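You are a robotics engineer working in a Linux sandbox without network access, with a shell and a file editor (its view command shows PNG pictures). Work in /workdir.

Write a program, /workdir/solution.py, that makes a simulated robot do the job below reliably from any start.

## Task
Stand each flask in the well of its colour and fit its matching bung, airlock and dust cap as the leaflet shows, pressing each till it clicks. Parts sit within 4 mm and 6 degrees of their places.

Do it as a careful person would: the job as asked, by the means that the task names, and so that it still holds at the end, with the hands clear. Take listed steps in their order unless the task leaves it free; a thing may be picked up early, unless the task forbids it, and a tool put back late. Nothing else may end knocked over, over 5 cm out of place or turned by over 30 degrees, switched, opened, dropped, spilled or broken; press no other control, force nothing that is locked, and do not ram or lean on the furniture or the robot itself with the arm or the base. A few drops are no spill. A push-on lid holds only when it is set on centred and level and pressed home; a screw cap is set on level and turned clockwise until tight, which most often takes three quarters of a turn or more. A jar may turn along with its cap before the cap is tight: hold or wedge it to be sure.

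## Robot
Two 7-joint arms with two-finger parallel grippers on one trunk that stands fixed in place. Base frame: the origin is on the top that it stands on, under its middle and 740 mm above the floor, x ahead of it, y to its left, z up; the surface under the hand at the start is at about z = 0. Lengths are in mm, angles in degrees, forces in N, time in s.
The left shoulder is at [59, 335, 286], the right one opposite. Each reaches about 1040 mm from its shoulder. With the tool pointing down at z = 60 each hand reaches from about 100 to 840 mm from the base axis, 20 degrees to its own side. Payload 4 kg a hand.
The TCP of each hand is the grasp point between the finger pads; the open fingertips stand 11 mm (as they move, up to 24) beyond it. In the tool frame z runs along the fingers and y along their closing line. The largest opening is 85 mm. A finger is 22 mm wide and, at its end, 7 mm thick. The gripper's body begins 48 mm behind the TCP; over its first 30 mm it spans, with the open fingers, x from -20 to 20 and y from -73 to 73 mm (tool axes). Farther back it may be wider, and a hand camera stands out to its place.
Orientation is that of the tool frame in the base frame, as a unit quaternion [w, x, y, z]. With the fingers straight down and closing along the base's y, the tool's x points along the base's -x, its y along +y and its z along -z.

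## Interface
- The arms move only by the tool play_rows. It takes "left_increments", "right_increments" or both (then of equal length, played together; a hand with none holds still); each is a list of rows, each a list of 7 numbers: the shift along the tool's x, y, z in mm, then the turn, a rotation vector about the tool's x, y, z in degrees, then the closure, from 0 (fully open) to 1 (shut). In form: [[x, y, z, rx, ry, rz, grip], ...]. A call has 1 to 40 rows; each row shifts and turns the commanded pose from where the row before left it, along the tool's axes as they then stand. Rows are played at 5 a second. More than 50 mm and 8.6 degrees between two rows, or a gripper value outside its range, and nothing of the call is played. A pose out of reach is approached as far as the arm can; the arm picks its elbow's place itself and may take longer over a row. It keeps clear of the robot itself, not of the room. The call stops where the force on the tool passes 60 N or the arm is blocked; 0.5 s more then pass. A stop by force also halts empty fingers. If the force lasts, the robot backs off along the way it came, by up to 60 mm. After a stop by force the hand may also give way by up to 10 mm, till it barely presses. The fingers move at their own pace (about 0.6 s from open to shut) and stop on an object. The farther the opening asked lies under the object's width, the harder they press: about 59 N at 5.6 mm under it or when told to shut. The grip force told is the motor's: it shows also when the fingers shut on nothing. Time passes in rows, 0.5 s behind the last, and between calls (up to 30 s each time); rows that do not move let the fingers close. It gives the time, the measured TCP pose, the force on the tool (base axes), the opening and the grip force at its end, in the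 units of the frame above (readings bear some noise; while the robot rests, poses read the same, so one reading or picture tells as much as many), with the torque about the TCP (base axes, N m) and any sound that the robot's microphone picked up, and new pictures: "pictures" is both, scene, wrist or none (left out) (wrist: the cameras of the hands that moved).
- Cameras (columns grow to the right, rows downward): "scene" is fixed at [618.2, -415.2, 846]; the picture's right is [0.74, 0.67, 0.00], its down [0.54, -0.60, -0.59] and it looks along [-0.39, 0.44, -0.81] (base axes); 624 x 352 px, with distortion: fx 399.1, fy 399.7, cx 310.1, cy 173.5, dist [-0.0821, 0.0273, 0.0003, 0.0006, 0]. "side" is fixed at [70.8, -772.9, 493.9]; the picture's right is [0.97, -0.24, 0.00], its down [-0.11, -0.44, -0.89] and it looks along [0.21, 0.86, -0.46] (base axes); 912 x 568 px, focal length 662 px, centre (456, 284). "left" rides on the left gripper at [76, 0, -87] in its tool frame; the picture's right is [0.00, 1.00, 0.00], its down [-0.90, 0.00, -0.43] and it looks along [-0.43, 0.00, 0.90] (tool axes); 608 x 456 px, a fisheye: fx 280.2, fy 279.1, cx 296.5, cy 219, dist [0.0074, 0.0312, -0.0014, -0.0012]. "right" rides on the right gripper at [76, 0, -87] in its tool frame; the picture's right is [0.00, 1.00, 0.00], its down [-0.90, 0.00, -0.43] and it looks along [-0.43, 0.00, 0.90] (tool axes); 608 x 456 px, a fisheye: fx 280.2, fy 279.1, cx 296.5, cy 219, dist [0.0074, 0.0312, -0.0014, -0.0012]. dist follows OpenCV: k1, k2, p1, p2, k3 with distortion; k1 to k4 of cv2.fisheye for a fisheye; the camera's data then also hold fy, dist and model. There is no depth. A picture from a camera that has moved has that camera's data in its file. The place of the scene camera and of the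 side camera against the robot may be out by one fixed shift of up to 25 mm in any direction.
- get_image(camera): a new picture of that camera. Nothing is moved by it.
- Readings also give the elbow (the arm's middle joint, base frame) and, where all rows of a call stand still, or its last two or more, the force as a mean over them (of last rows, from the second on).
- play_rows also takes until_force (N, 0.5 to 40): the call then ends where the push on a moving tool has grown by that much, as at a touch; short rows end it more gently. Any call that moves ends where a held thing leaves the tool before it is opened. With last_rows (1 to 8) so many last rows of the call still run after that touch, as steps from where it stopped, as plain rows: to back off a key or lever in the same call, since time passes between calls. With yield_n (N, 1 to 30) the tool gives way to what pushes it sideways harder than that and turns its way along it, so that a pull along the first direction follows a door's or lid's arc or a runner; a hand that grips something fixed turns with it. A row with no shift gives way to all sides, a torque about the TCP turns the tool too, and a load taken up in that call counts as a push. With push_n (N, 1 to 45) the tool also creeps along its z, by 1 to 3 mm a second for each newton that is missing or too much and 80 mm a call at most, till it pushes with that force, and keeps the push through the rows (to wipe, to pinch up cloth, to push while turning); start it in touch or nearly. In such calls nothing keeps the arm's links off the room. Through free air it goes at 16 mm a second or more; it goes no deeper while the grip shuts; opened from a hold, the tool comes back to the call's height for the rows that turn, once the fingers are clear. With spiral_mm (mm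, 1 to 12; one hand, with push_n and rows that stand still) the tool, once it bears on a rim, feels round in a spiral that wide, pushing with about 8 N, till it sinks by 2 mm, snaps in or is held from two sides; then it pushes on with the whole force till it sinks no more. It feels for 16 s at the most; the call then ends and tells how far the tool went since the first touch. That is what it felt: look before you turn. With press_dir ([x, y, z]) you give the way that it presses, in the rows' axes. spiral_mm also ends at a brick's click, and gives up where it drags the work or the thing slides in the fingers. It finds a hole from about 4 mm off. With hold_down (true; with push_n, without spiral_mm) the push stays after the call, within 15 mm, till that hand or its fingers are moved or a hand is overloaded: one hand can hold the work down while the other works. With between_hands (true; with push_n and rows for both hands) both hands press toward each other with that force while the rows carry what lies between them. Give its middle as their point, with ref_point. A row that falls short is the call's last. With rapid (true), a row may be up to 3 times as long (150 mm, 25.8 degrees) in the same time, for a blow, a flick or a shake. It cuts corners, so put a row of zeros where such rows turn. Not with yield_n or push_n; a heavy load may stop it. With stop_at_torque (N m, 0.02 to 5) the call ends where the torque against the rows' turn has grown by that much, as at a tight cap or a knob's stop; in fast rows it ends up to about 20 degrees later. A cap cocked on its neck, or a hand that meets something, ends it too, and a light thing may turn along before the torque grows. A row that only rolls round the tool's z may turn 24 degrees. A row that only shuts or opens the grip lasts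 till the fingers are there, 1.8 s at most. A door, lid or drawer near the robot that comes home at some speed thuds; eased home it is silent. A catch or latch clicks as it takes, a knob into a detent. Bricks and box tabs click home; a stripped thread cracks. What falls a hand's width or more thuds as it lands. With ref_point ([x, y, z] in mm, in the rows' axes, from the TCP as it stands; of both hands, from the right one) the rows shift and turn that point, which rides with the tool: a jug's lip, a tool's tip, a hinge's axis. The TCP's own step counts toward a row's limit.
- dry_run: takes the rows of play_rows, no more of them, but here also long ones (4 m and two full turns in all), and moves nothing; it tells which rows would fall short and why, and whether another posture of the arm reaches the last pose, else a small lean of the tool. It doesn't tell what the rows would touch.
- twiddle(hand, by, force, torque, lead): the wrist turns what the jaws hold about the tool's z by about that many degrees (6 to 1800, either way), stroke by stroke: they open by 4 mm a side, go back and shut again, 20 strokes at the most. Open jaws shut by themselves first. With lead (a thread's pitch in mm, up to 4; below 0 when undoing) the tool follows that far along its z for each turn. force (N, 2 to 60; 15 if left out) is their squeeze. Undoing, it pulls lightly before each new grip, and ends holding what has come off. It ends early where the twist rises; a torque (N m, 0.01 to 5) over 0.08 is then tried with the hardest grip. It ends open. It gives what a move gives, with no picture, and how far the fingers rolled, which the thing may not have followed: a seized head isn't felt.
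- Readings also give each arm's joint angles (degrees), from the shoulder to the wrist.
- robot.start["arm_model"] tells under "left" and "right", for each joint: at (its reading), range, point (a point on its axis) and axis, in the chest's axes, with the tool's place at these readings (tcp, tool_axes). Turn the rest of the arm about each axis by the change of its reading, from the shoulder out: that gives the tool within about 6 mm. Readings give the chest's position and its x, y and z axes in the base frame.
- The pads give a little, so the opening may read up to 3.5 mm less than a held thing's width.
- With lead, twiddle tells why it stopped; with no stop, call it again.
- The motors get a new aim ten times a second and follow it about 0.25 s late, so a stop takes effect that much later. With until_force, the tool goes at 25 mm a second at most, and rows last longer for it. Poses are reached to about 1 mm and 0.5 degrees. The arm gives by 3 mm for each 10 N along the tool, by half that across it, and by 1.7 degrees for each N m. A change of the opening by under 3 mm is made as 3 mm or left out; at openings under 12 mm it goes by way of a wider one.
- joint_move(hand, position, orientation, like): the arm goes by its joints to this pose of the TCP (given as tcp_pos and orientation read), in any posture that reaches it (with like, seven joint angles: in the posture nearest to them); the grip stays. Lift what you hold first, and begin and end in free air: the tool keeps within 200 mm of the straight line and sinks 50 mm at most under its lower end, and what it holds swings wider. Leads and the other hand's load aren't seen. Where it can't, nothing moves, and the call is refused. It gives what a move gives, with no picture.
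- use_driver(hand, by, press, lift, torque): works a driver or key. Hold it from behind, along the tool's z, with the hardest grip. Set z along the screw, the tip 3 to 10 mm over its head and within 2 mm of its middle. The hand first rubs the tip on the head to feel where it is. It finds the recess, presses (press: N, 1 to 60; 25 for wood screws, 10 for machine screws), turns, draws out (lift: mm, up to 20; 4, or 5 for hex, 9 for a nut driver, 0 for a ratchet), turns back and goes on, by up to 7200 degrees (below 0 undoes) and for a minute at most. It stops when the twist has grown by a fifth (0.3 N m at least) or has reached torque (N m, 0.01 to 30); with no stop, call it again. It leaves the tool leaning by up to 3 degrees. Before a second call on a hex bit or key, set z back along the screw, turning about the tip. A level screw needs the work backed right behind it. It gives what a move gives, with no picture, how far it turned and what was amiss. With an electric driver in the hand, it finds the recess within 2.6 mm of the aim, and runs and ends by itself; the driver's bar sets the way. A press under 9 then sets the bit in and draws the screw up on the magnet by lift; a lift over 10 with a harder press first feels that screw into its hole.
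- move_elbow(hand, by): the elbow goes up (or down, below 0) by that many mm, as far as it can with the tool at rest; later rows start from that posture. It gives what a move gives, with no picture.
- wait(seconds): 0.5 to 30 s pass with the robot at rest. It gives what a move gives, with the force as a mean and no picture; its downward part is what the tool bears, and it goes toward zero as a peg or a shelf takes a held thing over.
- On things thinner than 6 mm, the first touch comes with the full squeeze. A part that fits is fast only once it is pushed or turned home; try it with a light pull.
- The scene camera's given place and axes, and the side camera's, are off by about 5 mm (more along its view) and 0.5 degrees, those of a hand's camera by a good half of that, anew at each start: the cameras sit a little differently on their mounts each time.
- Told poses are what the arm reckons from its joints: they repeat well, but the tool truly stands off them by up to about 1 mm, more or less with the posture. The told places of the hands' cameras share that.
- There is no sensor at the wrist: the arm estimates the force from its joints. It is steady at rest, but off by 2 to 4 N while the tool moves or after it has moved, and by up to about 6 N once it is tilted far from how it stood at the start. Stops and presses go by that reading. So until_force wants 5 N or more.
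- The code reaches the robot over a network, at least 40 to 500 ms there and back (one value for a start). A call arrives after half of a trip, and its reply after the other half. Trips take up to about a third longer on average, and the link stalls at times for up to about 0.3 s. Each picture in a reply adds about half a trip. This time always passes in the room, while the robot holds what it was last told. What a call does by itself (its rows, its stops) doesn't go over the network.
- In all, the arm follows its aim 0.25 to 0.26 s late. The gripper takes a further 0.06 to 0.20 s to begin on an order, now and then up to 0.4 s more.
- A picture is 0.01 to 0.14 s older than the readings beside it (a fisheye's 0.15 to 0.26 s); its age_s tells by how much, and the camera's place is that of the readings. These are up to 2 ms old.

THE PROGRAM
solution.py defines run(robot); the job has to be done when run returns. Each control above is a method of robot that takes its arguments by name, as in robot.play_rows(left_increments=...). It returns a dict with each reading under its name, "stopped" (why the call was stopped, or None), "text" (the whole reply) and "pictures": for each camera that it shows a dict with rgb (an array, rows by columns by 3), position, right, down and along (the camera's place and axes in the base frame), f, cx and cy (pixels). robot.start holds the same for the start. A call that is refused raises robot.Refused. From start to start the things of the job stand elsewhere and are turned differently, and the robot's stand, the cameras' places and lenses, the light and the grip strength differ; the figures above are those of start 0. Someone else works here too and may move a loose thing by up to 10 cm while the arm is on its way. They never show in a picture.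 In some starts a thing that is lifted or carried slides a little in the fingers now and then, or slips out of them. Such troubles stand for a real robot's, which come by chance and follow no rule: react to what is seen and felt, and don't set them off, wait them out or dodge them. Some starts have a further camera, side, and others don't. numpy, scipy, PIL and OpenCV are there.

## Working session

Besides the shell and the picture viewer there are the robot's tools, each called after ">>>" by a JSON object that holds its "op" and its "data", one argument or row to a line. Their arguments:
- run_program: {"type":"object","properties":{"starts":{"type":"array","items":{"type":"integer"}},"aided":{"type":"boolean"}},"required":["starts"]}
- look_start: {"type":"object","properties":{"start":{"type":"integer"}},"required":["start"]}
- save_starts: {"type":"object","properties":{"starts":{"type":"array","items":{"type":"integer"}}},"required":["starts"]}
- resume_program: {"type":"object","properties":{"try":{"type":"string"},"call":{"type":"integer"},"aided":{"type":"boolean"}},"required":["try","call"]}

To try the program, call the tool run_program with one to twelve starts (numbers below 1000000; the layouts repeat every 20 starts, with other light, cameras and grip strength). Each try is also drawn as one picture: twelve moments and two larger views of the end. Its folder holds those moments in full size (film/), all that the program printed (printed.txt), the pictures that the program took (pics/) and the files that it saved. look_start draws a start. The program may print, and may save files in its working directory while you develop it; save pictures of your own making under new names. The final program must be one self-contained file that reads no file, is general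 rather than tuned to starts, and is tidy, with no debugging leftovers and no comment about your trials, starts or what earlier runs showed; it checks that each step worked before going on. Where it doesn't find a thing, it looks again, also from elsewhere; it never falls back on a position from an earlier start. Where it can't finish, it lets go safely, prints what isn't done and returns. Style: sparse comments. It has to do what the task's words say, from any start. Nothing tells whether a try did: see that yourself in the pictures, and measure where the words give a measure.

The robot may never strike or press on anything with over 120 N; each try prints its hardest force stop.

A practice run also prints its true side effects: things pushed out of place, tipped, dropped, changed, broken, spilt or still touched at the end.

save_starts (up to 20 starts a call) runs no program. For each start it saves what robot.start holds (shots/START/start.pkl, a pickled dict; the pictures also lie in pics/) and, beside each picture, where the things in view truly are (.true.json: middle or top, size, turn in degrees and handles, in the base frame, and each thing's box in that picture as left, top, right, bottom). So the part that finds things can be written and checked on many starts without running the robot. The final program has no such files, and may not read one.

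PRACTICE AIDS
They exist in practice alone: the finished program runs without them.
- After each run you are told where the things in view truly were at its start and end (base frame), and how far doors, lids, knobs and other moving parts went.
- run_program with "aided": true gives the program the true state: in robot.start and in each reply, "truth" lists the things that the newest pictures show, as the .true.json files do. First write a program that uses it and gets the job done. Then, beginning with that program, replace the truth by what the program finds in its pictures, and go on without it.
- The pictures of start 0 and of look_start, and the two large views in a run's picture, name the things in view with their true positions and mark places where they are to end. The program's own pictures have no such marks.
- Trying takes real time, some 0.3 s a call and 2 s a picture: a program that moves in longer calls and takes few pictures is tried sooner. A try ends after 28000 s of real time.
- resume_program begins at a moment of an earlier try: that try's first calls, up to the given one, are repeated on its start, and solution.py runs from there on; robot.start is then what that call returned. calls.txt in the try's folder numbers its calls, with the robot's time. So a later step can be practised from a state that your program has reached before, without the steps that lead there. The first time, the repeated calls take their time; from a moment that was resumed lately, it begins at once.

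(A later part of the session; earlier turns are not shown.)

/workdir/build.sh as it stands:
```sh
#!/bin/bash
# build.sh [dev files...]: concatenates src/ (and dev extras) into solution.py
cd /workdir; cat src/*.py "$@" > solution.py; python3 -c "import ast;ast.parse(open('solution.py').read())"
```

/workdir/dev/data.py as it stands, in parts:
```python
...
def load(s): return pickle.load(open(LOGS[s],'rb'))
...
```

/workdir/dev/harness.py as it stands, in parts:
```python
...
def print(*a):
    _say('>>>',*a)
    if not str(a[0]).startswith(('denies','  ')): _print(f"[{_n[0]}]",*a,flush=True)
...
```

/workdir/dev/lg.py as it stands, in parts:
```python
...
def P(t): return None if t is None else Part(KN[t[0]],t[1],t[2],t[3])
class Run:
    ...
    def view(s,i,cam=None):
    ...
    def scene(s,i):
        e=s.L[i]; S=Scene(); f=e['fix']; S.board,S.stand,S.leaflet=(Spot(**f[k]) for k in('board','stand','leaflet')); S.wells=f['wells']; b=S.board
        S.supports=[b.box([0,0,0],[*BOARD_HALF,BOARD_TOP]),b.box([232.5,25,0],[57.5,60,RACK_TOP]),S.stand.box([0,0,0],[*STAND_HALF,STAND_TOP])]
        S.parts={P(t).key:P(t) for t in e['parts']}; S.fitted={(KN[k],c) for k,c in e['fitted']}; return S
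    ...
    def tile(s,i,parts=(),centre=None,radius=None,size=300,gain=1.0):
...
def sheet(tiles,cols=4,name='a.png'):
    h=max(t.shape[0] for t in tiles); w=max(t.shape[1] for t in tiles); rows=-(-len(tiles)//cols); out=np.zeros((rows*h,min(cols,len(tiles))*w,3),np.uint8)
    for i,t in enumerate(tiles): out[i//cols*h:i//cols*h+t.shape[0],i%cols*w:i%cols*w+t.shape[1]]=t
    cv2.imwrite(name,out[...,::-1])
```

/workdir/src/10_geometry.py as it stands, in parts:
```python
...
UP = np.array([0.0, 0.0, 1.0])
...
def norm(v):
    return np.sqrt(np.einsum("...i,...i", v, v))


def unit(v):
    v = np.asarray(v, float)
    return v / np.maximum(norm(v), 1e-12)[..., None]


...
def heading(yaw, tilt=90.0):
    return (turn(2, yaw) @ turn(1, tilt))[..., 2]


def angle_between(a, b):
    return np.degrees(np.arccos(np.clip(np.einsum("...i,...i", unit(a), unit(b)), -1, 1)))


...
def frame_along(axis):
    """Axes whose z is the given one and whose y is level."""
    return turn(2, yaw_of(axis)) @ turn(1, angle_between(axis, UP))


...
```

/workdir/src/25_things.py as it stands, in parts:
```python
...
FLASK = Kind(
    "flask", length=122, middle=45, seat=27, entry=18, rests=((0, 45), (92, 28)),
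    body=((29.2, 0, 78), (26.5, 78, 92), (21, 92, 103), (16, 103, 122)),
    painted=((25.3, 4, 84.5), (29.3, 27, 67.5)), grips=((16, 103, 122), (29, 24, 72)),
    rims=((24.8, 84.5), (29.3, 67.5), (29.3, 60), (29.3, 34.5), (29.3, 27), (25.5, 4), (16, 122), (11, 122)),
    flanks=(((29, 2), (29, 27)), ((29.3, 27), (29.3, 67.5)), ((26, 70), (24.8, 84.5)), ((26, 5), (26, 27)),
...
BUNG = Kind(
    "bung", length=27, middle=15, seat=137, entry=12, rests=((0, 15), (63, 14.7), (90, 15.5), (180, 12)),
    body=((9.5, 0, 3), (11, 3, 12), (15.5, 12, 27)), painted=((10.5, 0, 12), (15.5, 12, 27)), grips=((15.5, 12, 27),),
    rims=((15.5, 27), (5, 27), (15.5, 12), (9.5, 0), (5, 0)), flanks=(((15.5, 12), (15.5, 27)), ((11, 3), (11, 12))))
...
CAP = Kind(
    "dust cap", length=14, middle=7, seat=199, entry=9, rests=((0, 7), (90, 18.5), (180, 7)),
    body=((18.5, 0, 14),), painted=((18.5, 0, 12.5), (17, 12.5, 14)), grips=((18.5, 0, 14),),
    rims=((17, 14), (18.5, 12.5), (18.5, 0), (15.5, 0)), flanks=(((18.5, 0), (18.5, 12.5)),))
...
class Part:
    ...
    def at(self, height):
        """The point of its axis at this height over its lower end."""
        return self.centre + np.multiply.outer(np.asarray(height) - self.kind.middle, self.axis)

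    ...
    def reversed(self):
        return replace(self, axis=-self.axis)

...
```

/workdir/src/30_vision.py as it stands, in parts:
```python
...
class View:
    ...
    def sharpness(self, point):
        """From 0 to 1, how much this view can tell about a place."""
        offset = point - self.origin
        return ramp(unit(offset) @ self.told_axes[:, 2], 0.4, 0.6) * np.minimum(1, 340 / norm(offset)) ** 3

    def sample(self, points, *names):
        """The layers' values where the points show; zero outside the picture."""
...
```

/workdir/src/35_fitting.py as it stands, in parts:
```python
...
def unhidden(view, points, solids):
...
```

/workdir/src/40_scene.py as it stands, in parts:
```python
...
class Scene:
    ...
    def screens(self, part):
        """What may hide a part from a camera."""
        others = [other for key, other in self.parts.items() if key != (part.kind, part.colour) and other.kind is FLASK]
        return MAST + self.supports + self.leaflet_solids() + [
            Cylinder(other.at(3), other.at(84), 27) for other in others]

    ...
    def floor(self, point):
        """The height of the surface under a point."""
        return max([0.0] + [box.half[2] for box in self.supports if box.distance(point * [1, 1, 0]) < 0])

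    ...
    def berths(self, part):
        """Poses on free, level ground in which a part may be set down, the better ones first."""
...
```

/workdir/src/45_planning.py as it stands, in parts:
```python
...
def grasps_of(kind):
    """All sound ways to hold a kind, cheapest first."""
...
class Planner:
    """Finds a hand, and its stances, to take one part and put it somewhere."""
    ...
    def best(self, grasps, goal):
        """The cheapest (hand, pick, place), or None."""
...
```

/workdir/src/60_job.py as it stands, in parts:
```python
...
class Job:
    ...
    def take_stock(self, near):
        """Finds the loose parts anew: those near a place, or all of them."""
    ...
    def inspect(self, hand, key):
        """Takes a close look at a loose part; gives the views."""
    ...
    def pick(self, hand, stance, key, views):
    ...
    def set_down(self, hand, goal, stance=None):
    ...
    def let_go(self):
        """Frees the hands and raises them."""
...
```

```bash
cd /workdir && cat > dev/flip.py <<'E'

def _turn_to(job,key,tilt,last=None):
    S=job.scene; hand=job.hands[int(S.parts[key].centre[1]<0)]
    before=S.parts[key]; views=job.inspect(hand,key); part=S.parts[key]
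    if part.kind is CAP and (part.axis@before.axis<0 if tilt==180 else part.axis[2]<0): part=S.parts[key]=part.reversed()
    h=dict(part.kind.rests)[tilt]; spots=[]
    for b in S.berths(part):
        if not any(norm(b.centre[:2]-s)<1 for s in spots): spots.append(b.centre[:2])
    for s in spots:
        for yaw in ((0,180,90,270,45,135,225,315) if tilt%180 else (0,)):
            berth=replace(part,centre=np.array([*s,S.floor(np.array([*s,0]))+h]),axis=heading(yaw,tilt))
            if tilt==180:
                plan=Planner(S,berth,job.hands).best(grasps_of(part.kind),part); plan=plan and (plan[0],plan[2],plan[1])
            else: plan=Planner(S,part,job.hands).best(grasps_of(part.kind),berth)
            if plan:
                hand,take,place=plan; job.pick(hand,take,key,views); job.set_down(hand,berth,place); return
    print('no plan',part,tilt)
def _work(job):
    job.take_stock(None)
    for key,tilts in (((CAP,'red'),(90,180)),((CAP,'green'),(90,180)),((CAP,'yellow'),(90,180)),((BUNG,'red'),(90,180))):
        try:
            for t in tilts: _turn_to(job,key,t)
            job.inspect(job.hands[0],key); job.inspect(job.hands[1],key)
        except Setback as e:
            print('setback',e); job.let_go(); job.take_stock(job.scene.parts[key].centre if key in job.scene.parts else None)
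    job.take_stock(None); print([(str(p),p.centre.round().tolist(),round(angle_between(p.axis,UP))) for p in job.scene.parts.values() if p.kind is not FLASK])
Job.work=_work
E
./build.sh dev/harness.py dev/flip.py
```

```text
(no output)
```

>>> {"op": "run_program", "data": {
  "starts": [61,66,73,62,65],
  "aided": true
}}

```text
start 61: the program ran to its end; ended at 876 s after 285 calls; force stops 0; side effects: none; picture: runs/024_start61/film.png
truly, at the start (base frame, mm): slate flask stand middle [389.0, 9.0, 27.0], turned -73.0 degrees; ginger flask middle [319.0, 275.0, 70.0], turned 85.0 degrees; nettle flask middle [212.0, 191.0, 70.0], turned -70.0 degrees; bramble flask middle [498.0, 212.0, 58.0], turned 80.0 degrees; rubber bung middle [121.0, -182.0, 14.0], turned -55.0 degrees; airlock middle [437.0, -188.0, 24.0], turned -61.0 degrees; dust cap middle [193.0, -97.0, 16.0], turned 77.0 degrees; rubber bung middle [246.0, 34.0, 23.0], turned -9.0 degrees; airlock middle [330.0, -255.0, 40.0], turned -90.0 degrees; dust cap middle [180.0, -266.0, 16.0], turned 31.0 degrees; rubber bung middle [211.0, 284.0, 23.0], turned 55.0 degrees; airlock middle [308.0, -383.0, 15.0], turned 86.0 degrees; dust cap middle [119.0, -31.0, 7.0], turned -132.0 degrees; airlock leaflet middle [622.0, 72.0, 133.0], turned -83.0 degrees; airlock parts board middle [305.0, 10.0, 13.0], turned -90.0 degrees; teal t-shirt middle [309.0, -539.0, 35.0], its own corners (two of the hem, then the upper outer ends) [[333.0, -599.0, 1.0], [286.0, -548.0, 1.0], [320.0, -433.0, 1.0], [348.0, -514.0, 1.0]], the middle of its top edge [330.0, -523.0, 77.0], 17% lying open
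truly, at the end (base frame, mm): slate flask stand middle [389.0, 9.0, 27.0], turned -73.0 degrees; ginger flask middle [319.0, 275.0, 70.0], turned 85.0 degrees; nettle flask middle [212.0, 191.0, 70.0], turned -70.0 degrees; bramble flask middle [498.0, 212.0, 58.0], turned 80.0 degrees; rubber bung middle [121.0, -182.0, 14.0], turned -55.0 degrees; airlock middle [437.0, -188.0, 24.0], turned -61.0 degrees; dust cap middle [265.0, -70.0, 16.0], turned 155.0 degrees; rubber bung middle [246.0, 34.0, 23.0], turned -9.0 degrees; airlock middle [330.0, -255.0, 40.0], turned -90.0 degrees; dust cap middle [416.0, -285.0, 16.0], turned 115.0 degrees; rubber bung middle [211.0, 284.0, 23.0], turned 55.0 degrees; airlock middle [308.0, -383.0, 15.0], turned 86.0 degrees; dust cap middle [142.0, 13.0, 19.0], turned 90.0 degrees
[71] no plan red dust cap 180
[101] setback the green dust cap left the fingers
[216] no plan red bung 90
[228] no plan red bung 180
[282] [('yellow airlock', [431.0, -190.0, 24.0], 90), ('yellow bung', [122.0, -181.0, 15.0], 0), ('yellow dust cap', [266.0, -70.0, 16.0], 180), ('green bung', [247.0, 35.0, 24.0], 0), ('green airlock', [330.0, -254.0, 47.0], 0), ('green dust cap', [416.0, -284.0, 16.0], 180), ('red dust cap', [143.0, 14.0, 19.0], 90), ('red airlock', [302.0, -382.0, 15.0], 90), ('red bung', [212.0, 284.0, 24.0], 0)]
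[284] Not done: yellow flask, green flask, red flask, yellow bung, green bung, red bung, yellow airlock, green airlock, red airlock, yellow dust cap, green dust cap, red dust cap
[284] end real 1126 cpu 311

start 66: the program ran to its end; ended at 786 s after 309 calls; force stops 0; side effects: none; picture: runs/024_start66/film.png
truly, at the start (base frame, mm): slate flask stand middle [340.0, 10.0, 27.0], turned -90.0 degrees; ginger flask middle [231.0, 314.0, 70.0], turned 56.0 degrees; nettle flask middle [390.0, 306.0, 70.0], turned -54.0 degrees; bramble flask middle [337.0, 208.0, 70.0], turned 170.0 degrees; rubber bung middle [73.0, -210.0, 14.0], turned -156.0 degrees; airlock middle [484.0, -18.0, 15.0], turned -27.0 degrees; dust cap middle [127.0, -83.0, 7.0], turned 18.0 degrees; rubber bung middle [240.0, 185.0, 23.0], turned -54.0 degrees; airlock middle [418.0, -295.0, 24.0], turned 95.0 degrees; dust cap middle [240.0, -270.0, 16.0], turned -123.0 degrees; rubber bung middle [158.0, 59.0, 14.0], turned 31.0 degrees; airlock middle [330.0, -317.0, 15.0], turned 158.0 degrees; dust cap middle [258.0, -69.0, 16.0], turned 178.0 degrees; airlock leaflet middle [615.0, 46.0, 133.0], turned -94.0 degrees; airlock parts board middle [305.0, 10.0, 13.0], turned -90.0 degrees; teal t-shirt middle [308.0, -539.0, 35.0], its own corners (two of the hem, then the upper outer ends) [[333.0, -599.0, 1.0], [286.0, -548.0, 1.0], [319.0, -433.0, 1.0], [348.0, -515.0, 1.0]], the middle of its top edge [330.0, -523.0, 77.0], 17% lying open
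truly, at the end (base frame, mm): slate flask stand middle [340.0, 10.0, 27.0], turned -90.0 degrees; ginger flask middle [231.0, 314.0, 70.0], turned 56.0 degrees; nettle flask middle [390.0, 306.0, 70.0], turned -54.0 degrees; bramble flask middle [337.0, 208.0, 70.0], turned 170.0 degrees; rubber bung middle [73.0, -210.0, 14.0], turned -156.0 degrees; airlock middle [484.0, -18.0, 15.0], turned -27.0 degrees; dust cap middle [146.0, -289.0, 19.0], turned -90.0 degrees; rubber bung middle [240.0, 185.0, 23.0], turned -54.0 degrees; airlock middle [418.0, -295.0, 24.0], turned 95.0 degrees; dust cap middle [180.0, -70.0, 28.0], turned -72.0 degrees; rubber bung middle [201.0, 49.0, 24.0], turned -90.0 degrees; airlock middle [330.0, -317.0, 15.0], turned 158.0 degrees; dust cap middle [145.0, 230.0, 7.0], turned 174.0 degrees
[125] setback the green dust cap left the fingers
[201] no plan yellow dust cap 180
[257] no plan red bung 180
[299] [('yellow airlock', [481.0, -23.0, 15.0], 90), ('yellow dust cap', [145.0, -289.0, 19.0], 90), ('yellow bung', [74.0, -210.0, 15.0], 0), ('green bung', [241.0, 185.0, 24.0], 0), ('green dust cap', [181.0, -70.0, 27.0], 90), ('green airlock', [425.0, -294.0, 24.0], 90), ('red bung', [204.0, 49.0, 24.0], 90), ('red dust cap', [147.0, 230.0, 7.0], 180), ('red airlock', [328.0, -323.0, 15.0], 90)]
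[301] Not done: yellow flask, green flask, red flask, yellow bung, green bung, red bung, yellow airlock, green airlock, red airlock, yellow dust cap, green dust cap, red dust cap
[301] end real 788 cpu 67

start 73: the program ran to its end; ended at 747 s after 312 calls; force stops 0; side effects: none; picture: runs/024_start73/film.png
truly, at the start (base frame, mm): slate flask stand middle [340.0, 10.0, 27.0], turned -90.0 degrees; ginger flask middle [287.0, 312.0, 70.0], turned 45.0 degrees; nettle flask middle [93.0, 144.0, 27.0], turned -94.0 degrees; bramble flask middle [392.0, 226.0, 70.0], turned 119.0 degrees; rubber bung middle [114.0, -106.0, 14.0], turned -130.0 degrees; airlock middle [430.0, -77.0, 24.0], turned 117.0 degrees; dust cap middle [169.0, -172.0, 14.0], turned 19.0 degrees; rubber bung middle [412.0, 300.0, 23.0], turned 177.0 degrees; airlock middle [247.0, -368.0, 15.0], turned 70.0 degrees; dust cap middle [217.0, -240.0, 16.0], turned -90.0 degrees; rubber bung middle [208.0, 39.0, 23.0], turned 12.0 degrees; airlock middle [423.0, -282.0, 24.0], turned -110.0 degrees; dust cap middle [235.0, -34.0, 16.0], turned 50.0 degrees; airlock leaflet middle [623.0, 82.0, 133.0], turned -90.0 degrees; airlock parts board middle [305.0, 10.0, 13.0], turned -90.0 degrees; teal t-shirt middle [308.0, -539.0, 35.0], its own corners (two of the hem, then the upper outer ends) [[333.0, -599.0, 1.0], [286.0, -548.0, 1.0], [319.0, -433.0, 1.0], [348.0, -515.0, 1.0]], the middle of its top edge [330.0, -523.0, 77.0], 17% lying open
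truly, at the end (base frame, mm): slate flask stand middle [340.0, 10.0, 27.0], turned -90.0 degrees; ginger flask middle [287.0, 312.0, 70.0], turned 45.0 degrees; nettle flask middle [93.0, 144.0, 27.0], turned -94.0 degrees; bramble flask middle [392.0, 226.0, 70.0], turned 119.0 degrees; rubber bung middle [114.0, -106.0, 14.0], turned -130.0 degrees; airlock middle [430.0, -77.0, 24.0], turned 117.0 degrees; dust cap middle [143.0, -211.0, 19.0], turned 89.0 degrees; rubber bung middle [412.0, 300.0, 23.0], turned 177.0 degrees; airlock middle [247.0, -368.0, 15.0], turned 70.0 degrees; dust cap middle [205.0, -70.0, 16.0], turned -3.0 degrees; rubber bung middle [208.0, 39.0, 23.0], turned 12.0 degrees; airlock middle [423.0, -282.0, 24.0], turned -110.0 degrees; dust cap middle [145.0, 270.0, 7.0], turned 17.0 degrees
[237] setback the left hand was held up
[261] no plan red bung 90
[265] no plan red bung 180
[302] [('yellow airlock', [425.0, -80.0, 24.0], 90), ('yellow bung', [115.0, -107.0, 15.0], 0), ('yellow dust cap', [144.0, -211.0, 19.0], 90), ('green dust cap', [206.0, -71.0, 16.0], 180), ('green airlock', [241.0, -366.0, 15.0], 90), ('green bung', [412.0, 299.0, 24.0], 0), ('red bung', [209.0, 38.0, 24.0], 0), ('red airlock', [429.0, -285.0, 24.0], 90), ('red dust cap', [146.0, 270.0, 7.0], 180)]
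[304] Not done: yellow flask, green flask, red flask, yellow bung, green bung, red bung, yellow airlock, green airlock, red airlock, yellow dust cap, green dust cap, red dust cap
[304] end real 929 cpu 177

start 62: the program ran to its end; ended at 708 s after 290 calls; force stops 0; side effects: none; picture: runs/024_start62/film.png
truly, at the start (base frame, mm): slate flask stand middle [339.0, 46.0, 27.0], turned 28.0 degrees; ginger flask middle [220.0, 309.0, 70.0], turned -165.0 degrees; nettle flask middle [326.0, 265.0, 70.0], turned -21.0 degrees; bramble flask middle [422.0, 227.0, 70.0], turned 37.0 degrees; rubber bung middle [245.0, -186.0, 23.0], turned -95.0 degrees; airlock middle [388.0, -132.0, 24.0], turned 93.0 degrees; dust cap middle [92.0, -112.0, 7.0], turned 163.0 degrees; rubber bung middle [313.0, 182.0, 23.0], turned -16.0 degrees; airlock middle [236.0, -277.0, 24.0], turned 175.0 degrees; dust cap middle [169.0, -285.0, 14.0], turned 146.0 degrees; rubber bung middle [182.0, 201.0, 23.0], turned 79.0 degrees; airlock middle [417.0, -217.0, 24.0], turned 43.0 degrees; dust cap middle [115.0, -29.0, 7.0], turned 76.0 degrees; airlock leaflet middle [622.0, 44.0, 133.0], turned -85.0 degrees; airlock parts board middle [305.0, 10.0, 13.0], turned -90.0 degrees; teal t-shirt middle [308.0, -539.0, 35.0], its own corners (two of the hem, then the upper outer ends) [[333.0, -599.0, 1.0], [286.0, -548.0, 1.0], [319.0, -433.0, 1.0], [348.0, -515.0, 1.0]], the middle of its top edge [330.0, -523.0, 77.0], 17% lying open
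truly, at the end (base frame, mm): slate flask stand middle [339.0, 46.0, 27.0], turned 28.0 degrees; ginger flask middle [220.0, 309.0, 70.0], turned -165.0 degrees; nettle flask middle [326.0, 265.0, 70.0], turned -21.0 degrees; bramble flask middle [422.0, 227.0, 70.0], turned 37.0 degrees; rubber bung middle [245.0, -186.0, 23.0], turned -95.0 degrees; airlock middle [389.0, -130.0, 24.0], turned 44.0 degrees; dust cap middle [145.0, -66.0, 19.0], turned -90.0 degrees; rubber bung middle [313.0, 182.0, 23.0], turned -16.0 degrees; airlock middle [235.0, -279.0, 24.0], turned -115.0 degrees; dust cap middle [425.0, 347.0, 19.0], turned -90.0 degrees; rubber bung middle [182.0, 201.0, 23.0], turned 79.0 degrees; airlock middle [419.0, -220.0, 24.0], turned -49.0 degrees; dust cap middle [143.0, 89.0, 7.0], turned 22.0 degrees
[165] no plan green dust cap 180
[212] no plan yellow dust cap 180
[234] no plan red bung 90
[238] no plan red bung 180
[276] [('yellow dust cap', [146.0, -65.0, 19.0], 90), ('yellow airlock', [385.0, -125.0, 24.0], 90), ('yellow bung', [246.0, -186.0, 24.0], 0), ('green bung', [313.0, 182.0, 24.0], 0), ('green airlock', [230.0, -276.0, 24.0], 90), ('green dust cap', [425.0, 347.0, 19.0], 90), ('red bung', [183.0, 201.0, 24.0], 0), ('red dust cap', [144.0, 90.0, 7.0], 180), ('red airlock', [425.0, -215.0, 24.0], 90)]
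[278] Not done: yellow flask, green flask, red flask, yellow bung, green bung, red bung, yellow airlock, green airlock, red airlock, yellow dust cap, green dust cap, red dust cap
[278] end real 923 cpu 212

start 65: the program ran to its end; ended at 814 s after 347 calls; force stops 0; side effects: none; picture: runs/024_start65/film.png
truly, at the start (base frame, mm): slate flask stand middle [340.0, 10.0, 27.0], turned -90.0 degrees; ginger flask middle [334.0, 302.0, 70.0], turned 78.0 degrees; nettle flask middle [190.0, 234.0, 70.0], turned 108.0 degrees; bramble flask middle [510.0, 156.0, 53.0], turned 93.0 degrees; rubber bung middle [224.0, -75.0, 23.0], turned -123.0 degrees; airlock middle [497.0, -107.0, 15.0], turned 30.0 degrees; dust cap middle [149.0, -39.0, 7.0], turned -44.0 degrees; rubber bung middle [238.0, 39.0, 23.0], turned -36.0 degrees; airlock middle [243.0, -303.0, 24.0], turned -43.0 degrees; dust cap middle [217.0, -240.0, 16.0], turned -90.0 degrees; rubber bung middle [161.0, 146.0, 14.0], turned 19.0 degrees; airlock middle [209.0, -311.0, 21.0], turned -17.0 degrees; dust cap middle [135.0, -165.0, 7.0], turned 151.0 degrees; airlock leaflet middle [624.0, 114.0, 133.0], turned -98.0 degrees; airlock parts board middle [305.0, 10.0, 13.0], turned -90.0 degrees; teal t-shirt middle [308.0, -539.0, 35.0], its own corners (two of the hem, then the upper outer ends) [[333.0, -599.0, 1.0], [286.0, -548.0, 1.0], [319.0, -433.0, 1.0], [348.0, -515.0, 1.0]], the middle of its top edge [330.0, -523.0, 77.0], 17% lying open
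truly, at the end (base frame, mm): 
[156] no plan green dust cap 180
[212] no plan yellow dust cap 180
[323] [('yellow dust cap', [143.0, 2.0, 19.0], 90), ('yellow airlock', [492.0, -101.0, 15.0], 90), ('yellow bung', [224.0, -74.0, 24.0], 0), ('green bung', [238.0, 39.0, 24.0], 0), ('green dust cap', [468.0, 311.0, 18.0], 90), ('green airlock', [247.0, -296.0, 24.0], 90), ('red bung', [146.0, 113.0, 12.0], 180), ('red dust cap', [145.0, -147.0, 7.0], 180), ('red airlock', [206.0, -316.0, 18.0], 106)]
[325] Not done: yellow flask, green flask, red flask, yellow bung, green bung, red bung, yellow airlock, green airlock, red airlock, yellow dust cap, green dust cap, red dust cap
[325] end real 815 cpu 63
```

```bash
cd /workdir && for s in 61 62 65 66 73; do echo == $s; grep -v "seed\|^\[[0-9]* [0-9]*s\] >>>       " runs/024_start$s/dbg.txt | grep "inspect\|set down\|no plan\|setback\|!\|stock" | grep -v "t90 err.*t90$" | cut -c1-170; done
```

```text
== 61
[27 86s] stock 12 cpu 16
[35 122s] inspect red dust cap #13 [119.4 -29.6   6.8] t0 err [ 0.4  1.4 -0.2] t0
[43 141s]   set down red dust cap [142.  14.  18.] [1. 0. 0.]
[71 215s] >>> no plan red dust cap 180
[87 250s] inspect green dust cap #24 [ 181.  -265.7   15.6] t0 err [ 1.   0.3 -0.4] t0
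[99 282s]   set down green dust cap [ 142. -286.   18.] [1. 0. 0.]
[101 290s]    ! joint_move None stopped (left hand): the held thing left the tool; the commanded pose is now the measured one
[101 290s] >>> setback the green dust cap left the fingers
[134 394s] stock 12 cpu 41
[138 415s] inspect yellow dust cap #39 [193.6 -95.8  15.4] t0 err [ 0.6  1.2 -0.6] t0
[148 442s]   set down yellow dust cap [265. -70.  28.] [1. 0. 0.]
[175 518s]   set down yellow dust cap [265. -70.  16.] [ 0.  0. -1.]
[197 568s] inspect yellow dust cap #49 [264.8 -70.6  15.7] t180 err [-0.2 -0.6 -0.3] t180
[204 584s] inspect yellow dust cap #51 [264.6 -69.2  15.6] t180 err [-0.4  0.8 -0.4] t180
[216 615s] inspect red bung #53 [211.4 284.3  22.4] t0 err [ 0.4  0.3 -0.6] t0
[216 615s] >>> no plan red bung 90
[228 681s] inspect red bung #55 [211.4 284.2  22.3] t0 err [ 0.4  0.2 -0.7] t0
[228 681s] >>> no plan red bung 180
[240 723s] inspect red bung #57 [211.4 284.1  22.4] t0 err [ 0.4  0.1 -0.6] t0
[252 761s] inspect red bung #59 [211.2 284.6  22. ] t0 err [ 0.2  0.6 -1. ] t0
[282 858s] stock 12 cpu 311
== 62
[27 76s] stock 12 cpu 13
[35 106s] inspect red dust cap #13 [115.2 -28.    6.9] t0 err [ 0.2  1.  -0.1] t0
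[45 130s]   set down red dust cap [144.  90.  18.] [1. 0. 0.]
[89 238s]   set down red dust cap [144.  90.   7.] [ 0.  0. -1.]
[117 294s] inspect red dust cap #23 [143.4  89.2   6.8] t180 err [ 0.4  0.2 -0.2] t180
[125 309s] inspect red dust cap #25 [143.9  90.5   7.1] t180 err [0.9 1.5 0.1] t180
[131 317s] inspect green dust cap #28 [ 169.6 -284.5   11.7] t160 err [ 0.6  0.5 -2.3] t23
[143 344s]   set down green dust cap [424. 350.  18.] [1. 0. 0.]
[165 388s] >>> no plan green dust cap 180
[183 424s] inspect yellow dust cap #39 [  93.1 -110.7    6.9] t0 err [ 1.1  1.3 -0.1] t0
[193 447s]   set down yellow dust cap [144. -70.  18.] [1. 0. 0.]
[212 495s] >>> no plan yellow dust cap 180
[234 538s] inspect red bung #50 [181.8 200.7  22.3] t0 err [-0.2 -0.3 -0.7] t0
[234 538s] >>> no plan red bung 90
[238 573s] inspect red bung #52 [181.9 200.6  22.3] t0 err [-0.1 -0.4 -0.7] t0
[238 573s] >>> no plan red bung 180
[242 582s] inspect red bung #54 [181.7 200.5  22.4] t0 err [-0.3 -0.5 -0.6] t0
[249 597s] inspect red bung #56 [181.5 202.2  22.5] t0 err [-0.5  1.2 -0.5] t0
[276 691s] stock 12 cpu 212
== 65
[27 79s] stock 12 cpu 14
[34 106s] inspect red dust cap #13 [ 134.7 -164.5    7. ] t0 err [-0.3  0.5 -0. ] t0
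[50 145s]   set down red dust cap [ 144. -147.   18.] [1. 0. 0.]
[83 220s]   set down red dust cap [ 144. -147.    7.] [ 0.  0. -1.]
[105 272s] inspect red dust cap #23 [ 146.3 -148.8    6.8] t180 err [ 1.3 -0.8 -0.2] t180
[114 290s] inspect red dust cap #25 [ 144.6 -147.     6.8] t180 err [-0.4  1.  -0.2] t180
[118 297s] inspect green dust cap #27 [ 216.8 -239.5   16. ] t0 err [-0.2  0.5 -0. ] t0
[131 330s]   set down green dust cap [464. 313.  18.] [0. 1. 0.]
[156 383s] >>> no plan green dust cap 180
[172 427s] inspect yellow dust cap #38 [149.2 -38.2   6.7] t0 err [ 0.2  0.8 -0.3] t0
[181 449s]   set down yellow dust cap [144.  -7.  18.] [1. 0. 0.]
[212 519s] >>> no plan yellow dust cap 180
[234 566s] inspect red bung #49 [160.5 145.5  14. ] t63 err [-0.5 -0.5  0. ] t63
[243 587s]   set down red bung [144. 113.  16.] [1. 0. 0.]
[268 644s]   set down red bung [144. 113.  12.] [ 0.  0. -1.]
[288 681s] inspect red bung #59 [144.7 113.3  13.5] t180
[296 700s] inspect red bung #61 [144.7 113.1  13.5] t180
[323 797s] stock 12 cpu 63
== 66
[27 77s] stock 12 cpu 13
[34 104s] inspect red dust cap #13 [258.6 -69.2  16.3] t0 err [ 0.6 -0.2  0.3] t0
[43 130s]   set down red dust cap [145. 230.  18.] [1. 0. 0.]
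[77 216s]   set down red dust cap [145. 230.   7.] [ 0.  0. -1.]
[98 273s] inspect red dust cap #23 [146.  229.5   7. ] t180 err [ 1.  -0.5 -0. ] t180
[107 291s] inspect red dust cap #25 [145.5 229.8   6.8] t180 err [ 0.5 -0.2 -0.2] t180
[113 301s] inspect green dust cap #27 [ 240.3 -270.4   16.4] t0 err [ 0.3 -0.4  0.4] t0
[123 326s]   set down green dust cap [ 145. -290.   18.] [1. 0. 0.]
[125 332s]    ! joint_move None stopped (left hand): the held thing left the tool; the commanded pose is now the measured one
[125 332s] >>> setback the green dust cap left the fingers
[158 422s] stock 12 cpu 37
[167 449s] inspect yellow dust cap #42 [127.  -83.1   7.3] t0 err [-0.  -0.1  0.3] t0
[179 478s]   set down yellow dust cap [ 145. -290.   18.] [1. 0. 0.]
[201 528s] >>> no plan yellow dust cap 180
[229 592s] inspect red bung #53 [158.7  58.3  14. ] t63 err [ 0.7 -0.7 -0. ] t63
[239 614s]   set down red bung [205.  50.  24.] [1. 0. 0.]
[257 653s] >>> no plan red bung 180
[299 769s] stock 12 cpu 67
== 73
[27 75s] stock 12 cpu 13
[34 101s] inspect red dust cap #13 [235.4 -34.3  16.4] t0 err [ 0.4 -0.3  0.4] t0
[41 114s]   set down red dust cap [205. -70.  28.] [1. 0. 0.]
[73 193s]   set down red dust cap [145. 270.   7.] [ 0.  0. -1.]
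[93 232s] inspect red dust cap #23 [145.  269.6   6.9] t180 err [ 0.  -0.4 -0.1] t180
[104 255s] inspect red dust cap #25 [144.9 270.    7.2] t180 err [-0.1 -0.   0.2] t180
[112 270s] inspect green dust cap #27 [ 216.8 -240.    16.1] t0 err [-0.2  0.   0.1] t0
[121 292s]   set down green dust cap [205. -70.  28.] [1. 0. 0.]
[149 345s]   set down green dust cap [205. -70.  16.] [ 0.  0. -1.]
[175 405s] inspect green dust cap #37 [205.4 -70.2  16.1] t180 err [ 0.4 -0.2  0.1] t180
[183 418s] inspect green dust cap #39 [204.4 -70.6  16.4] t180 err [-0.6 -0.6  0.4] t180
[189 427s] inspect yellow dust cap #42 [ 169.2 -172.    14.9] t22 err [0.2 0.  0.9] t24
[198 448s]   set down yellow dust cap [ 145. -210.   18.] [1. 0. 0.]
[237 530s] >>> setback the left hand was held up
[254 567s] stock 12 cpu 39
[261 581s] inspect red bung #54 [208.7  38.4  23. ] t0 err [ 0.7 -0.6 -0. ] t0
[261 581s] >>> no plan red bung 90
[265 614s] inspect red bung #56 [208.5  38.5  22.4] t0 err [ 0.5 -0.5 -0.6] t0
[265 614s] >>> no plan red bung 180
[269 625s] inspect red bung #58 [208.1  38.5  22. ] t0 err [ 0.1 -0.5 -1. ] t0
[276 640s] inspect red bung #60 [207.4  39.3  22.5] t0 err [-0.6  0.3 -0.5] t0
[302 730s] stock 12 cpu 177
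```

```bash
cd /workdir && grep -A12 "^\[87 " runs/024_start61/dbg.txt | grep -v seed | cut -c1-220; grep -A12 "^\[113 " runs/024_start66/dbg.txt | grep -v seed| cut -c1-220; sed -n 96,103p runs/024_start61/calls.txt | cut -c1-300; grep -B8 -A2 "held up" runs/024_start73/dbg.txt | cut -c1-220
cat > dev/t.py <<'E'
from lg import *
T=[]
for name,idx,col in (('024_start61',(48,49,50,51),'yellow'),('024_start62',(22,23,24,25),'red'),('024_start65',(22,23,24,25),'red'),('024_start66',(22,23,24,25),'red'),('024_start73',(22,23,24,25),'red'),('024_start73',(36,37,38,39),'green'),('024_start62',(26,27,28,29),'green'),('024_start73',(40,41,42,43),'yellow')):
    R=Run(name)
    for i in idx:
        p=R.scene(i).parts[CAP,col]
        T.append(R.tile(i,[],p.centre,30,190,1.1))
sheet(T,8)
E
cd dev && OMP_NUM_THREADS=1 python3 t.py
```

```text
[87 250s] >>>        dust cap [(0, -2, 0.94, 0.62), (180, 174, 0.92, 0.48), (2, -3, 0.94, 0.47), (177, 173, 0.95, 0.43)]
[87 250s] >>>        dust cap [(0, -1, 0.94, 0.62), (180, 174, 0.92, 0.48), (2, -4, 0.94, 0.47), (177, 172, 0.94, 0.43)]
[87 250s] inspect green dust cap #24 [ 181.  -265.7   15.6] t0 err [ 1.   0.3 -0.4] t0
[87 250s]   pick left w37 slant 60 tilt 60 open 53 cost 16.0
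[95 272s] >>> denies green dust cap 0.86
[95 272s]   refined [ 180.3 -266.    15.2] t0 err [ 0.3  0.  -0.8] t0 [-0.7 -0.3 -0.4]
[99 282s]   set down green dust cap [ 142. -286.   18.] [1. 0. 0.]
[101 290s]    ! joint_move None stopped (left hand): the held thing left the tool; the commanded pose is now the measured one
[101 290s] >>> setback the green dust cap left the fingers
[134 394s] >>>   fixtures [0.23 0.99 0.77]
[134 394s] >>>        flask [(0, -151, 0.61, 0.46), (1, -156, 0.61, 0.34), (179, 85, 0.59, 0.33)]
[134 394s] >>>        flask [(0, -93, 0.66, 0.5), (1, -96, 0.66, 0.37), (151, -127, 0.55, 0.26)]
[113 301s] >>>        dust cap [(0, 65, 0.91, 0.56), (180, -124, 0.93, 0.51), (1, 81, 0.91, 0.43), (177, -126, 0.92, 0.38)]
[113 301s] >>>        dust cap [(0, 68, 0.91, 0.55), (180, -122, 0.93, 0.51), (1, 76, 0.91, 0.43), (177, -126, 0.92, 0.38)]
[113 301s] inspect green dust cap #27 [ 240.3 -270.4   16.4] t0 err [ 0.3 -0.4  0.4] t0
[113 301s]   pick left w37 slant 60 tilt 60 open 53 cost 15.6
[120 318s] >>> denies green dust cap 0.91
[120 318s]   refined [ 240.6 -270.3   16.7] t0 err [ 0.6 -0.3  0.7] t0 [0.3 0.1 0.3]
[123 326s]   set down green dust cap [ 145. -290.   18.] [1. 0. 0.]
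[125 332s]    ! joint_move None stopped (left hand): the held thing left the tool; the commanded pose is now the measured one
[125 332s] >>> setback the green dust cap left the fingers
[158 422s] >>>   fixtures [0.36 1.03 0.89]
[158 422s] >>>        flask [(0, 130, 0.46, 0.29), (22, -17, 0.46, 0.26), (121, -176, 0.46, 0.24)]
[158 422s] >>>        flask [(0, -134, 0.68, 0.54), (0, -138, 0.68, 0.41), (178, 102, 0.67, 0.4)]
[158 422s] >>>        flask [(0, -166, 0.78, 0.52), (1, -157, 0.78, 0.39), (173, 24, 0.76, 0.36)]
96 273.8 s play_rows
97 278.1 s play_rows
98 280.3 s play_rows
99 282.2 s play_rows
100 284.7 s joint_move
101 290.2 s joint_move
102 292.0 s play_rows
103 293.8 s play_rows
[222 498s] inspect yellow dust cap #47 [ 142.9 -211.1   18.7] t90 err [-0.1 -0.1 -0.3] t90
[222 498s]   pick left w37 slant 150 tilt 60 open 53 cost 18.9
[224 504s]    route 5 2.6s [-20. -25.   0.  70.  -0. 100. -45.] [ 139.   75.   60.   78.    1.   61. -104.]
[230 525s]    refused joint_move was refused: it found no way there; nothing moved [ 139.   75.   60.   78.    1.   61. -104.] [ 123. -211.   99.]
[231 526s]    refused joint_move was refused: it found no way there; nothing moved [ 139.   75.   60.   78.    1.   61. -104.] [ 123. -211.   99.]
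[232 527s]    refused joint_move was refused: it found no way there; nothing moved [ 139.   75.   60.   78.    1.   61. -104.] [ 123. -211.   99.]
[234 528s] >>> denies yellow dust cap 0.75
[234 528s]   refined [ 144.  -211.1   19.5] t90 err [ 1.  -0.1  0.5] t90 [1.1 0.  0.8]
[237 530s] >>> setback the left hand was held up
[238 532s]    route 4 1.6s [ 138.   71.   58.   78.    5.   63. -105.] [ -20.  -25.    0.   70.    0.  100. -100.]
[254 567s] >>>        bung [(0, 11, 0.86, 0.65), (63, 134, 0.74, 0.36), (63, -106, 0.68, 0.33), (90, 130, 0.78, 0.38), (90, 155, 0.78, 0.36), (1, 13, 0.85, 0.48), (178, -170, 0.83, 0.37)]
```

View /workdir/a.png

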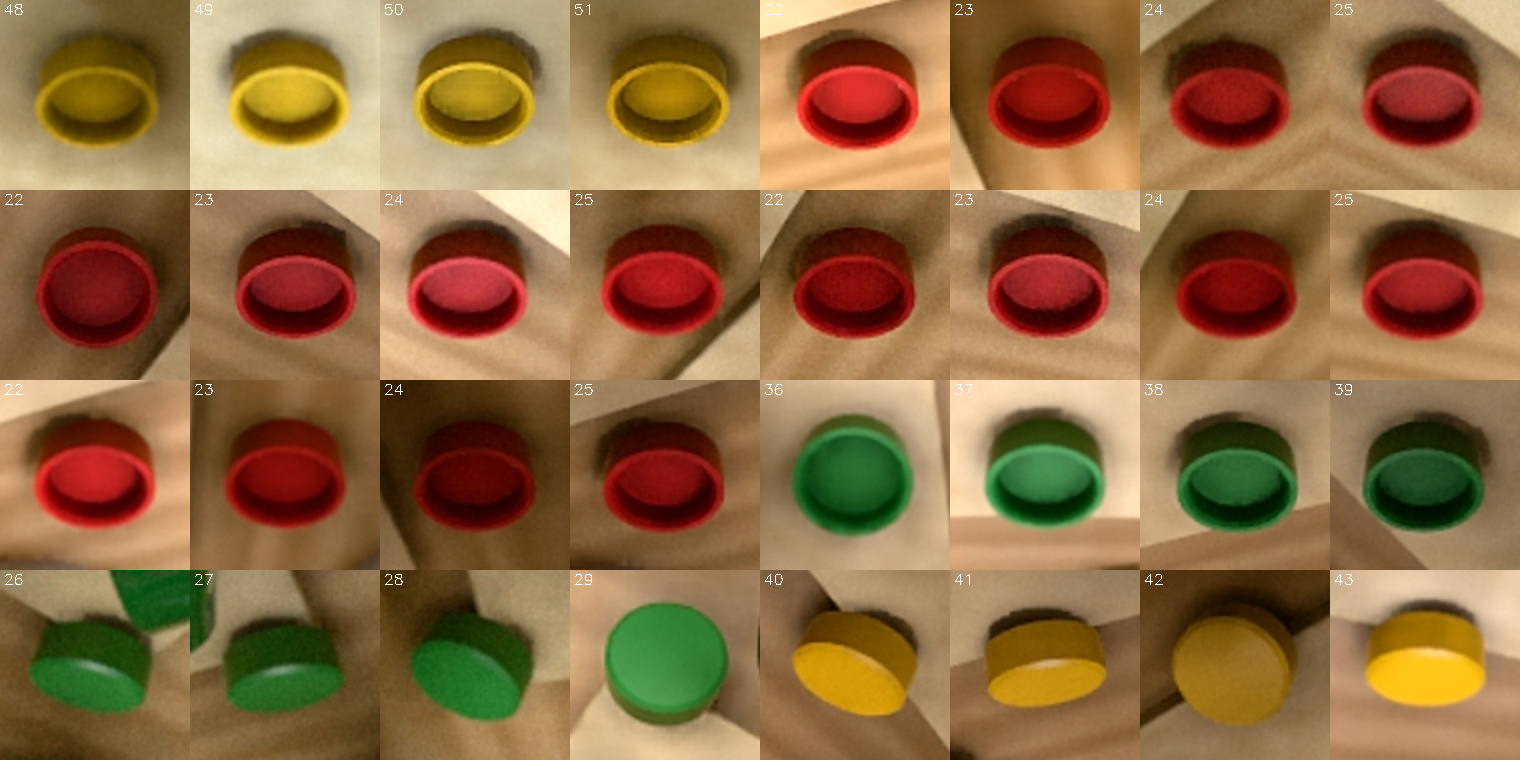

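```bash
cd /workdir && cat > solution.py <<'E'
import cv2, numpy as np
def run(robot):
    s=robot.start
    print(s['text'][:1500])
    print([t for t in s.get('truth') or [] if 'cap' in t['name']])
    for c in ('left','right','scene','side'):
        try:
            r=robot.get_image(camera=c); print(c,[(t['centre'],t.get('tilt')) for t in r.get('truth') or [] if 'cap' in t['name']])
        except Exception as e: print(e)
E
```

```text
(no output)
```

>>> {"op": "resume_program", "data": {
  "try": "024_start61",
  "call": 101,
  "aided": true
}}

```text
start 61: the program ran to its end; ended at 292 s after 4 calls; force stops 0; side effects: none; picture: runs/025_start61/film.png
truly, at the start (base frame, mm): slate flask stand middle [389.0, 9.0, 27.0], turned -73.0 degrees; ginger flask middle [319.0, 275.0, 70.0], turned 85.0 degrees; nettle flask middle [212.0, 191.0, 70.0], turned -70.0 degrees; bramble flask middle [498.0, 212.0, 58.0], turned 80.0 degrees; rubber bung middle [121.0, -182.0, 14.0], turned -55.0 degrees; airlock middle [437.0, -188.0, 24.0], turned -61.0 degrees; dust cap middle [193.0, -97.0, 16.0], turned 77.0 degrees; rubber bung middle [246.0, 34.0, 23.0], turned -9.0 degrees; airlock middle [330.0, -255.0, 40.0], turned -90.0 degrees; dust cap middle [180.0, -266.0, 16.0], turned 31.0 degrees; rubber bung middle [211.0, 284.0, 23.0], turned 55.0 degrees; airlock middle [308.0, -383.0, 15.0], turned 86.0 degrees; dust cap middle [119.0, -31.0, 7.0], turned -132.0 degrees; airlock leaflet middle [622.0, 72.0, 133.0], turned -83.0 degrees; airlock parts board middle [305.0, 10.0, 13.0], turned -90.0 degrees; teal t-shirt middle [309.0, -539.0, 35.0], its own corners (two of the hem, then the upper outer ends) [[333.0, -599.0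, 1.0], [286.0, -548.0, 1.0], [320.0, -433.0, 1.0], [348.0, -514.0, 1.0]], the middle of its top edge [330.0, -523.0, 77.0], 17% lying open
truly, at the end (base frame, mm): slate flask stand middle [389.0, 9.0, 27.0], turned -73.0 degrees; ginger flask middle [319.0, 275.0, 70.0], turned 85.0 degrees; nettle flask middle [212.0, 191.0, 70.0], turned -70.0 degrees; bramble flask middle [498.0, 212.0, 58.0], turned 80.0 degrees; rubber bung middle [121.0, -182.0, 14.0], turned -55.0 degrees; airlock middle [437.0, -188.0, 24.0], turned -61.0 degrees; dust cap middle [193.0, -97.0, 16.0], turned 77.0 degrees; rubber bung middle [246.0, 34.0, 23.0], turned -9.0 degrees; airlock middle [330.0, -255.0, 40.0], turned -90.0 degrees; dust cap middle [415.0, -280.0, 16.0], turned 94.0 degrees; rubber bung middle [211.0, 284.0, 23.0], turned 55.0 degrees; airlock middle [308.0, -383.0, 15.0], turned 86.0 degrees; dust cap middle [142.0, 11.0, 19.0], turned 91.0 degrees; airlock parts board middle [305.0, 10.0, 13.0], turned -90.0 degrees; teal t-shirt middle [309.0, -539.0, 35.0], its own corners (two of the hem, then the upper outer ends) [[333.0, -599.0, 1.0], [286.0, -548.0, 1.0], [320.0, -433.0, 1.0], [348.0, -514.0, 1.0]], the middle of its top edge [330.0, -523.0, 77.0], 17% lying open; airlock leaflet middle [622.0, 72.0, 133.0], turned -83.0 degrees
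time_s: 289.3
left_tcp_pos: [420.2, -268.4, 194.9]
left_orientation: [0.2, 0.896, -0.295, 0.265]
left_force: [-0.8, -0.1, -0.6]
left_ft_torque: [0.07, -0.14, 0.34]
left_opening: 30.4
left_gripper_force: 0.1
left_joint angles: [56.6, 37.1, -5.6, 89.4, 23.0, 16.1, -43.5]
left_elbow: [203.9, 121.1, 622.0]
right_tcp_pos: [269.2, -404.2, 635.7]
right_orientation: [0.039, 0.931, -0.206, 0.299]
right_force: [2.5, 0.0, 1.5]
right_ft_torque: [0.0, 0.48, -0.32]
right_opening: 85.3
right_gripper_force: 0.0
right_joint angles: [-19.2, -25.0, 0.2, 70.0, 0.3, 100.0, -5.3]
right_elbow: [-109.9, -277.1, 667.0]
chest position: [0.2, 0.1, 285.8]
chest axes: [[1.0, 0.0, 0.0], [0.0, 1.0, 0.0], [0.0, 0.0, 1.0]]
stopped (left hand): the held thing left the tool; the commanded pose is now the measured one
[{'name': 'dust cap', 'centre': [193.0, -97.0, 16.0], 'size': [37.0, 37.0, 14.0], 'yaw': 77.0, 'tilt': 0, 'foot_top_z': [9.0, 23.0]}, {'name': 'dust cap', 'centre': [415.0, -280.0, 16.0], 'size': [37.0, 37.0, 14.0], 'yaw': 94.0, 'tilt': 0, 'foot_top_z': [9.0, 23.0]}, {'name': 'dust cap', 'centre': [142.0, 11.0, 19.0], 'size': [37.0, 37.0, 14.0], 'yaw': 91.0, 'tilt': 90, 'foot_top_z': [-7.0, 44.0]}]
left [([193.0, -97.0, 16.0], 0), ([415.0, -280.0, 16.0], 0), ([142.0, 11.0, 19.0], 90)]
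right [([193.0, -97.0, 16.0], 0), ([415.0, -280.0, 16.0], 0), ([142.0, 11.0, 19.0], 90)]
scene [([193.0, -97.0, 16.0], 0), ([415.0, -280.0, 16.0], 0), ([142.0, 11.0, 19.0], 90)]
side [([193.0, -97.0, 16.0], 0), ([415.0, -280.0, 16.0], 0), ([142.0, 11.0, 19.0], 90)]
```

```bash
cd /workdir && grep -c "  pick " runs/02[0-4]*/dbg.txt | awk -F: '{split($1,a,"_"); n[a[1]]+=$2} END{for(k in n) print k,n[k]}'; grep "left the fingers" runs/01[6-9]*/dbg.txt runs/02*/dbg.txt | cut -c1-150
cat > dev/hollow.py <<'E'
from lg import *
import json
def unevenness(view,part,screens):
    toward=unit(view.origin-part.centre); side=toward@part.axis
    face=part.at(part.kind.length*(side>0))
    ring=heading(np.arange(0,360,15))@frame_along(part.axis).T
    points=(face+np.multiply.outer(np.sqrt(np.linspace(0.05,1,10))*14,ring)).reshape(-1,3)
    rgb,own=view.sample(points,'rgb',part.colour)
    free=unhidden(view,points,screens)
    b=rgb.sum(-1)[free]
    if len(b)<200: return None
    return abs(side),norm(view.origin-part.centre),1-np.percentile(b,12)/np.percentile(b,75),own.mean(),side>0
rows=[]
for d in sorted(glob.glob('runs/02[1-4]*')):
    R=Run(d[5:])
    for i,e in enumerate(R.L):
        if not e['fix'] or e['tag'] not in('inspect','pick','survey'): continue
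        S=None; v=None
        for t in e['parts']:
            if t[0]!='dust cap' or t[2][2]>60: continue
            p=P(t); T=[a for a in e['truth'] or [] if a['name']=='dust cap' and norm(p.centre-a['centre'])<3]
            if not T: continue
            tt=T[0]['tilt']; mine=angle_between(p.axis,UP)
            if 70<tt<110: continue
            if abs(mine-tt)>90: p=p.reversed()
            if abs(angle_between(p.axis,UP)-tt)>6: continue
            v=v or R.view(i); S=S or R.scene(i)
            if v.sharpness(p.centre)<0.5: continue
            u=unevenness(v,p,S.screens(p))
            if u: rows.append((*u,tt,d[5:],i,p.colour))
pickle.dump(rows,open('/tmp/hollow.pkl','wb'))
E
cd dev && OMP_NUM_THREADS=1 timeout 560 python3 hollow.py; python3 - <<'E'
import pickle,numpy as np
rows=pickle.load(open('/tmp/hollow.pkl','rb'))
A=np.array([r[:6] for r in rows],float)
for lo,hi in ((0,230),(230,430)):
  for c0,c1 in ((0.2,.4),(.4,.6),(.6,.8),(.8,.93),(.93,1)):
    for up in (1,0):
        m=(A[:,1]>lo)&(A[:,1]<=hi)&(A[:,0]>c0)&(A[:,0]<=c1)&(A[:,4]==up)
        if m.any(): print(lo,c0,'closed' if up else 'open  ',m.sum(),np.percentile(A[m,2],[0,5,50,95,100]).round(2))
E
```

```text
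runs/024 25
runs/020 71
runs/021 107
runs/022 115
runs/023 17
runs/022_start53/dbg.txt:[46 131s] >>> the green flask left the fingers; looking again
runs/023_start60/dbg.txt:[51 141s] >>> setback the red dust cap left the fingers
runs/023_start60/dbg.txt:[222 573s] >>> setback the green airlock left the fingers
runs/024_start61/dbg.txt:[101 290s] >>> setback the green dust cap left the fingers
runs/024_start66/dbg.txt:[125 332s] >>> setback the green dust cap left the fingers
0 0.2 closed 3 [0.03 0.03 0.04 0.08 0.08]
0 0.4 closed 41 [0.01 0.02 0.05 0.13 1.  ]
0 0.4 open   1 [0.71 0.71 0.71 0.71 0.71]
0 0.6 closed 210 [0.01 0.02 0.07 0.22 1.  ]
0 0.6 open   31 [0.49 0.51 0.71 0.86 0.87]
0 0.8 closed 160 [nan nan nan nan nan]
0 0.8 open   4 [0.57 0.58 0.7  0.97 1.  ]
0 0.93 closed 72 [nan nan nan nan nan]
0 0.93 open   7 [nan nan nan nan nan]
230 0.2 closed 92 [0.01 0.02 0.06 0.24 0.87]
230 0.2 open   4 [0.36 0.39 0.61 0.65 0.65]
230 0.4 closed 280 [nan nan nan nan nan]
230 0.4 open   28 [0.43 0.46 0.61 0.82 0.83]
230 0.6 closed 228 [nan nan nan nan nan]
230 0.6 open   9 [0.05 0.24 0.66 0.76 0.76]
230 0.8 closed 102 [nan nan nan nan nan]
230 0.8 open   17 [nan nan nan nan nan]
230 0.93 closed 41 [nan nan nan nan nan]
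230 0.93 open   8 [nan nan nan nan nan]/workdir/dev/hollow.py:12: RuntimeWarning: invalid value encountered in scalar divide
  return abs(side),norm(view.origin-part.centre),1-np.percentile(b,12)/np.percentile(b,75),own.mean(),side>0
```

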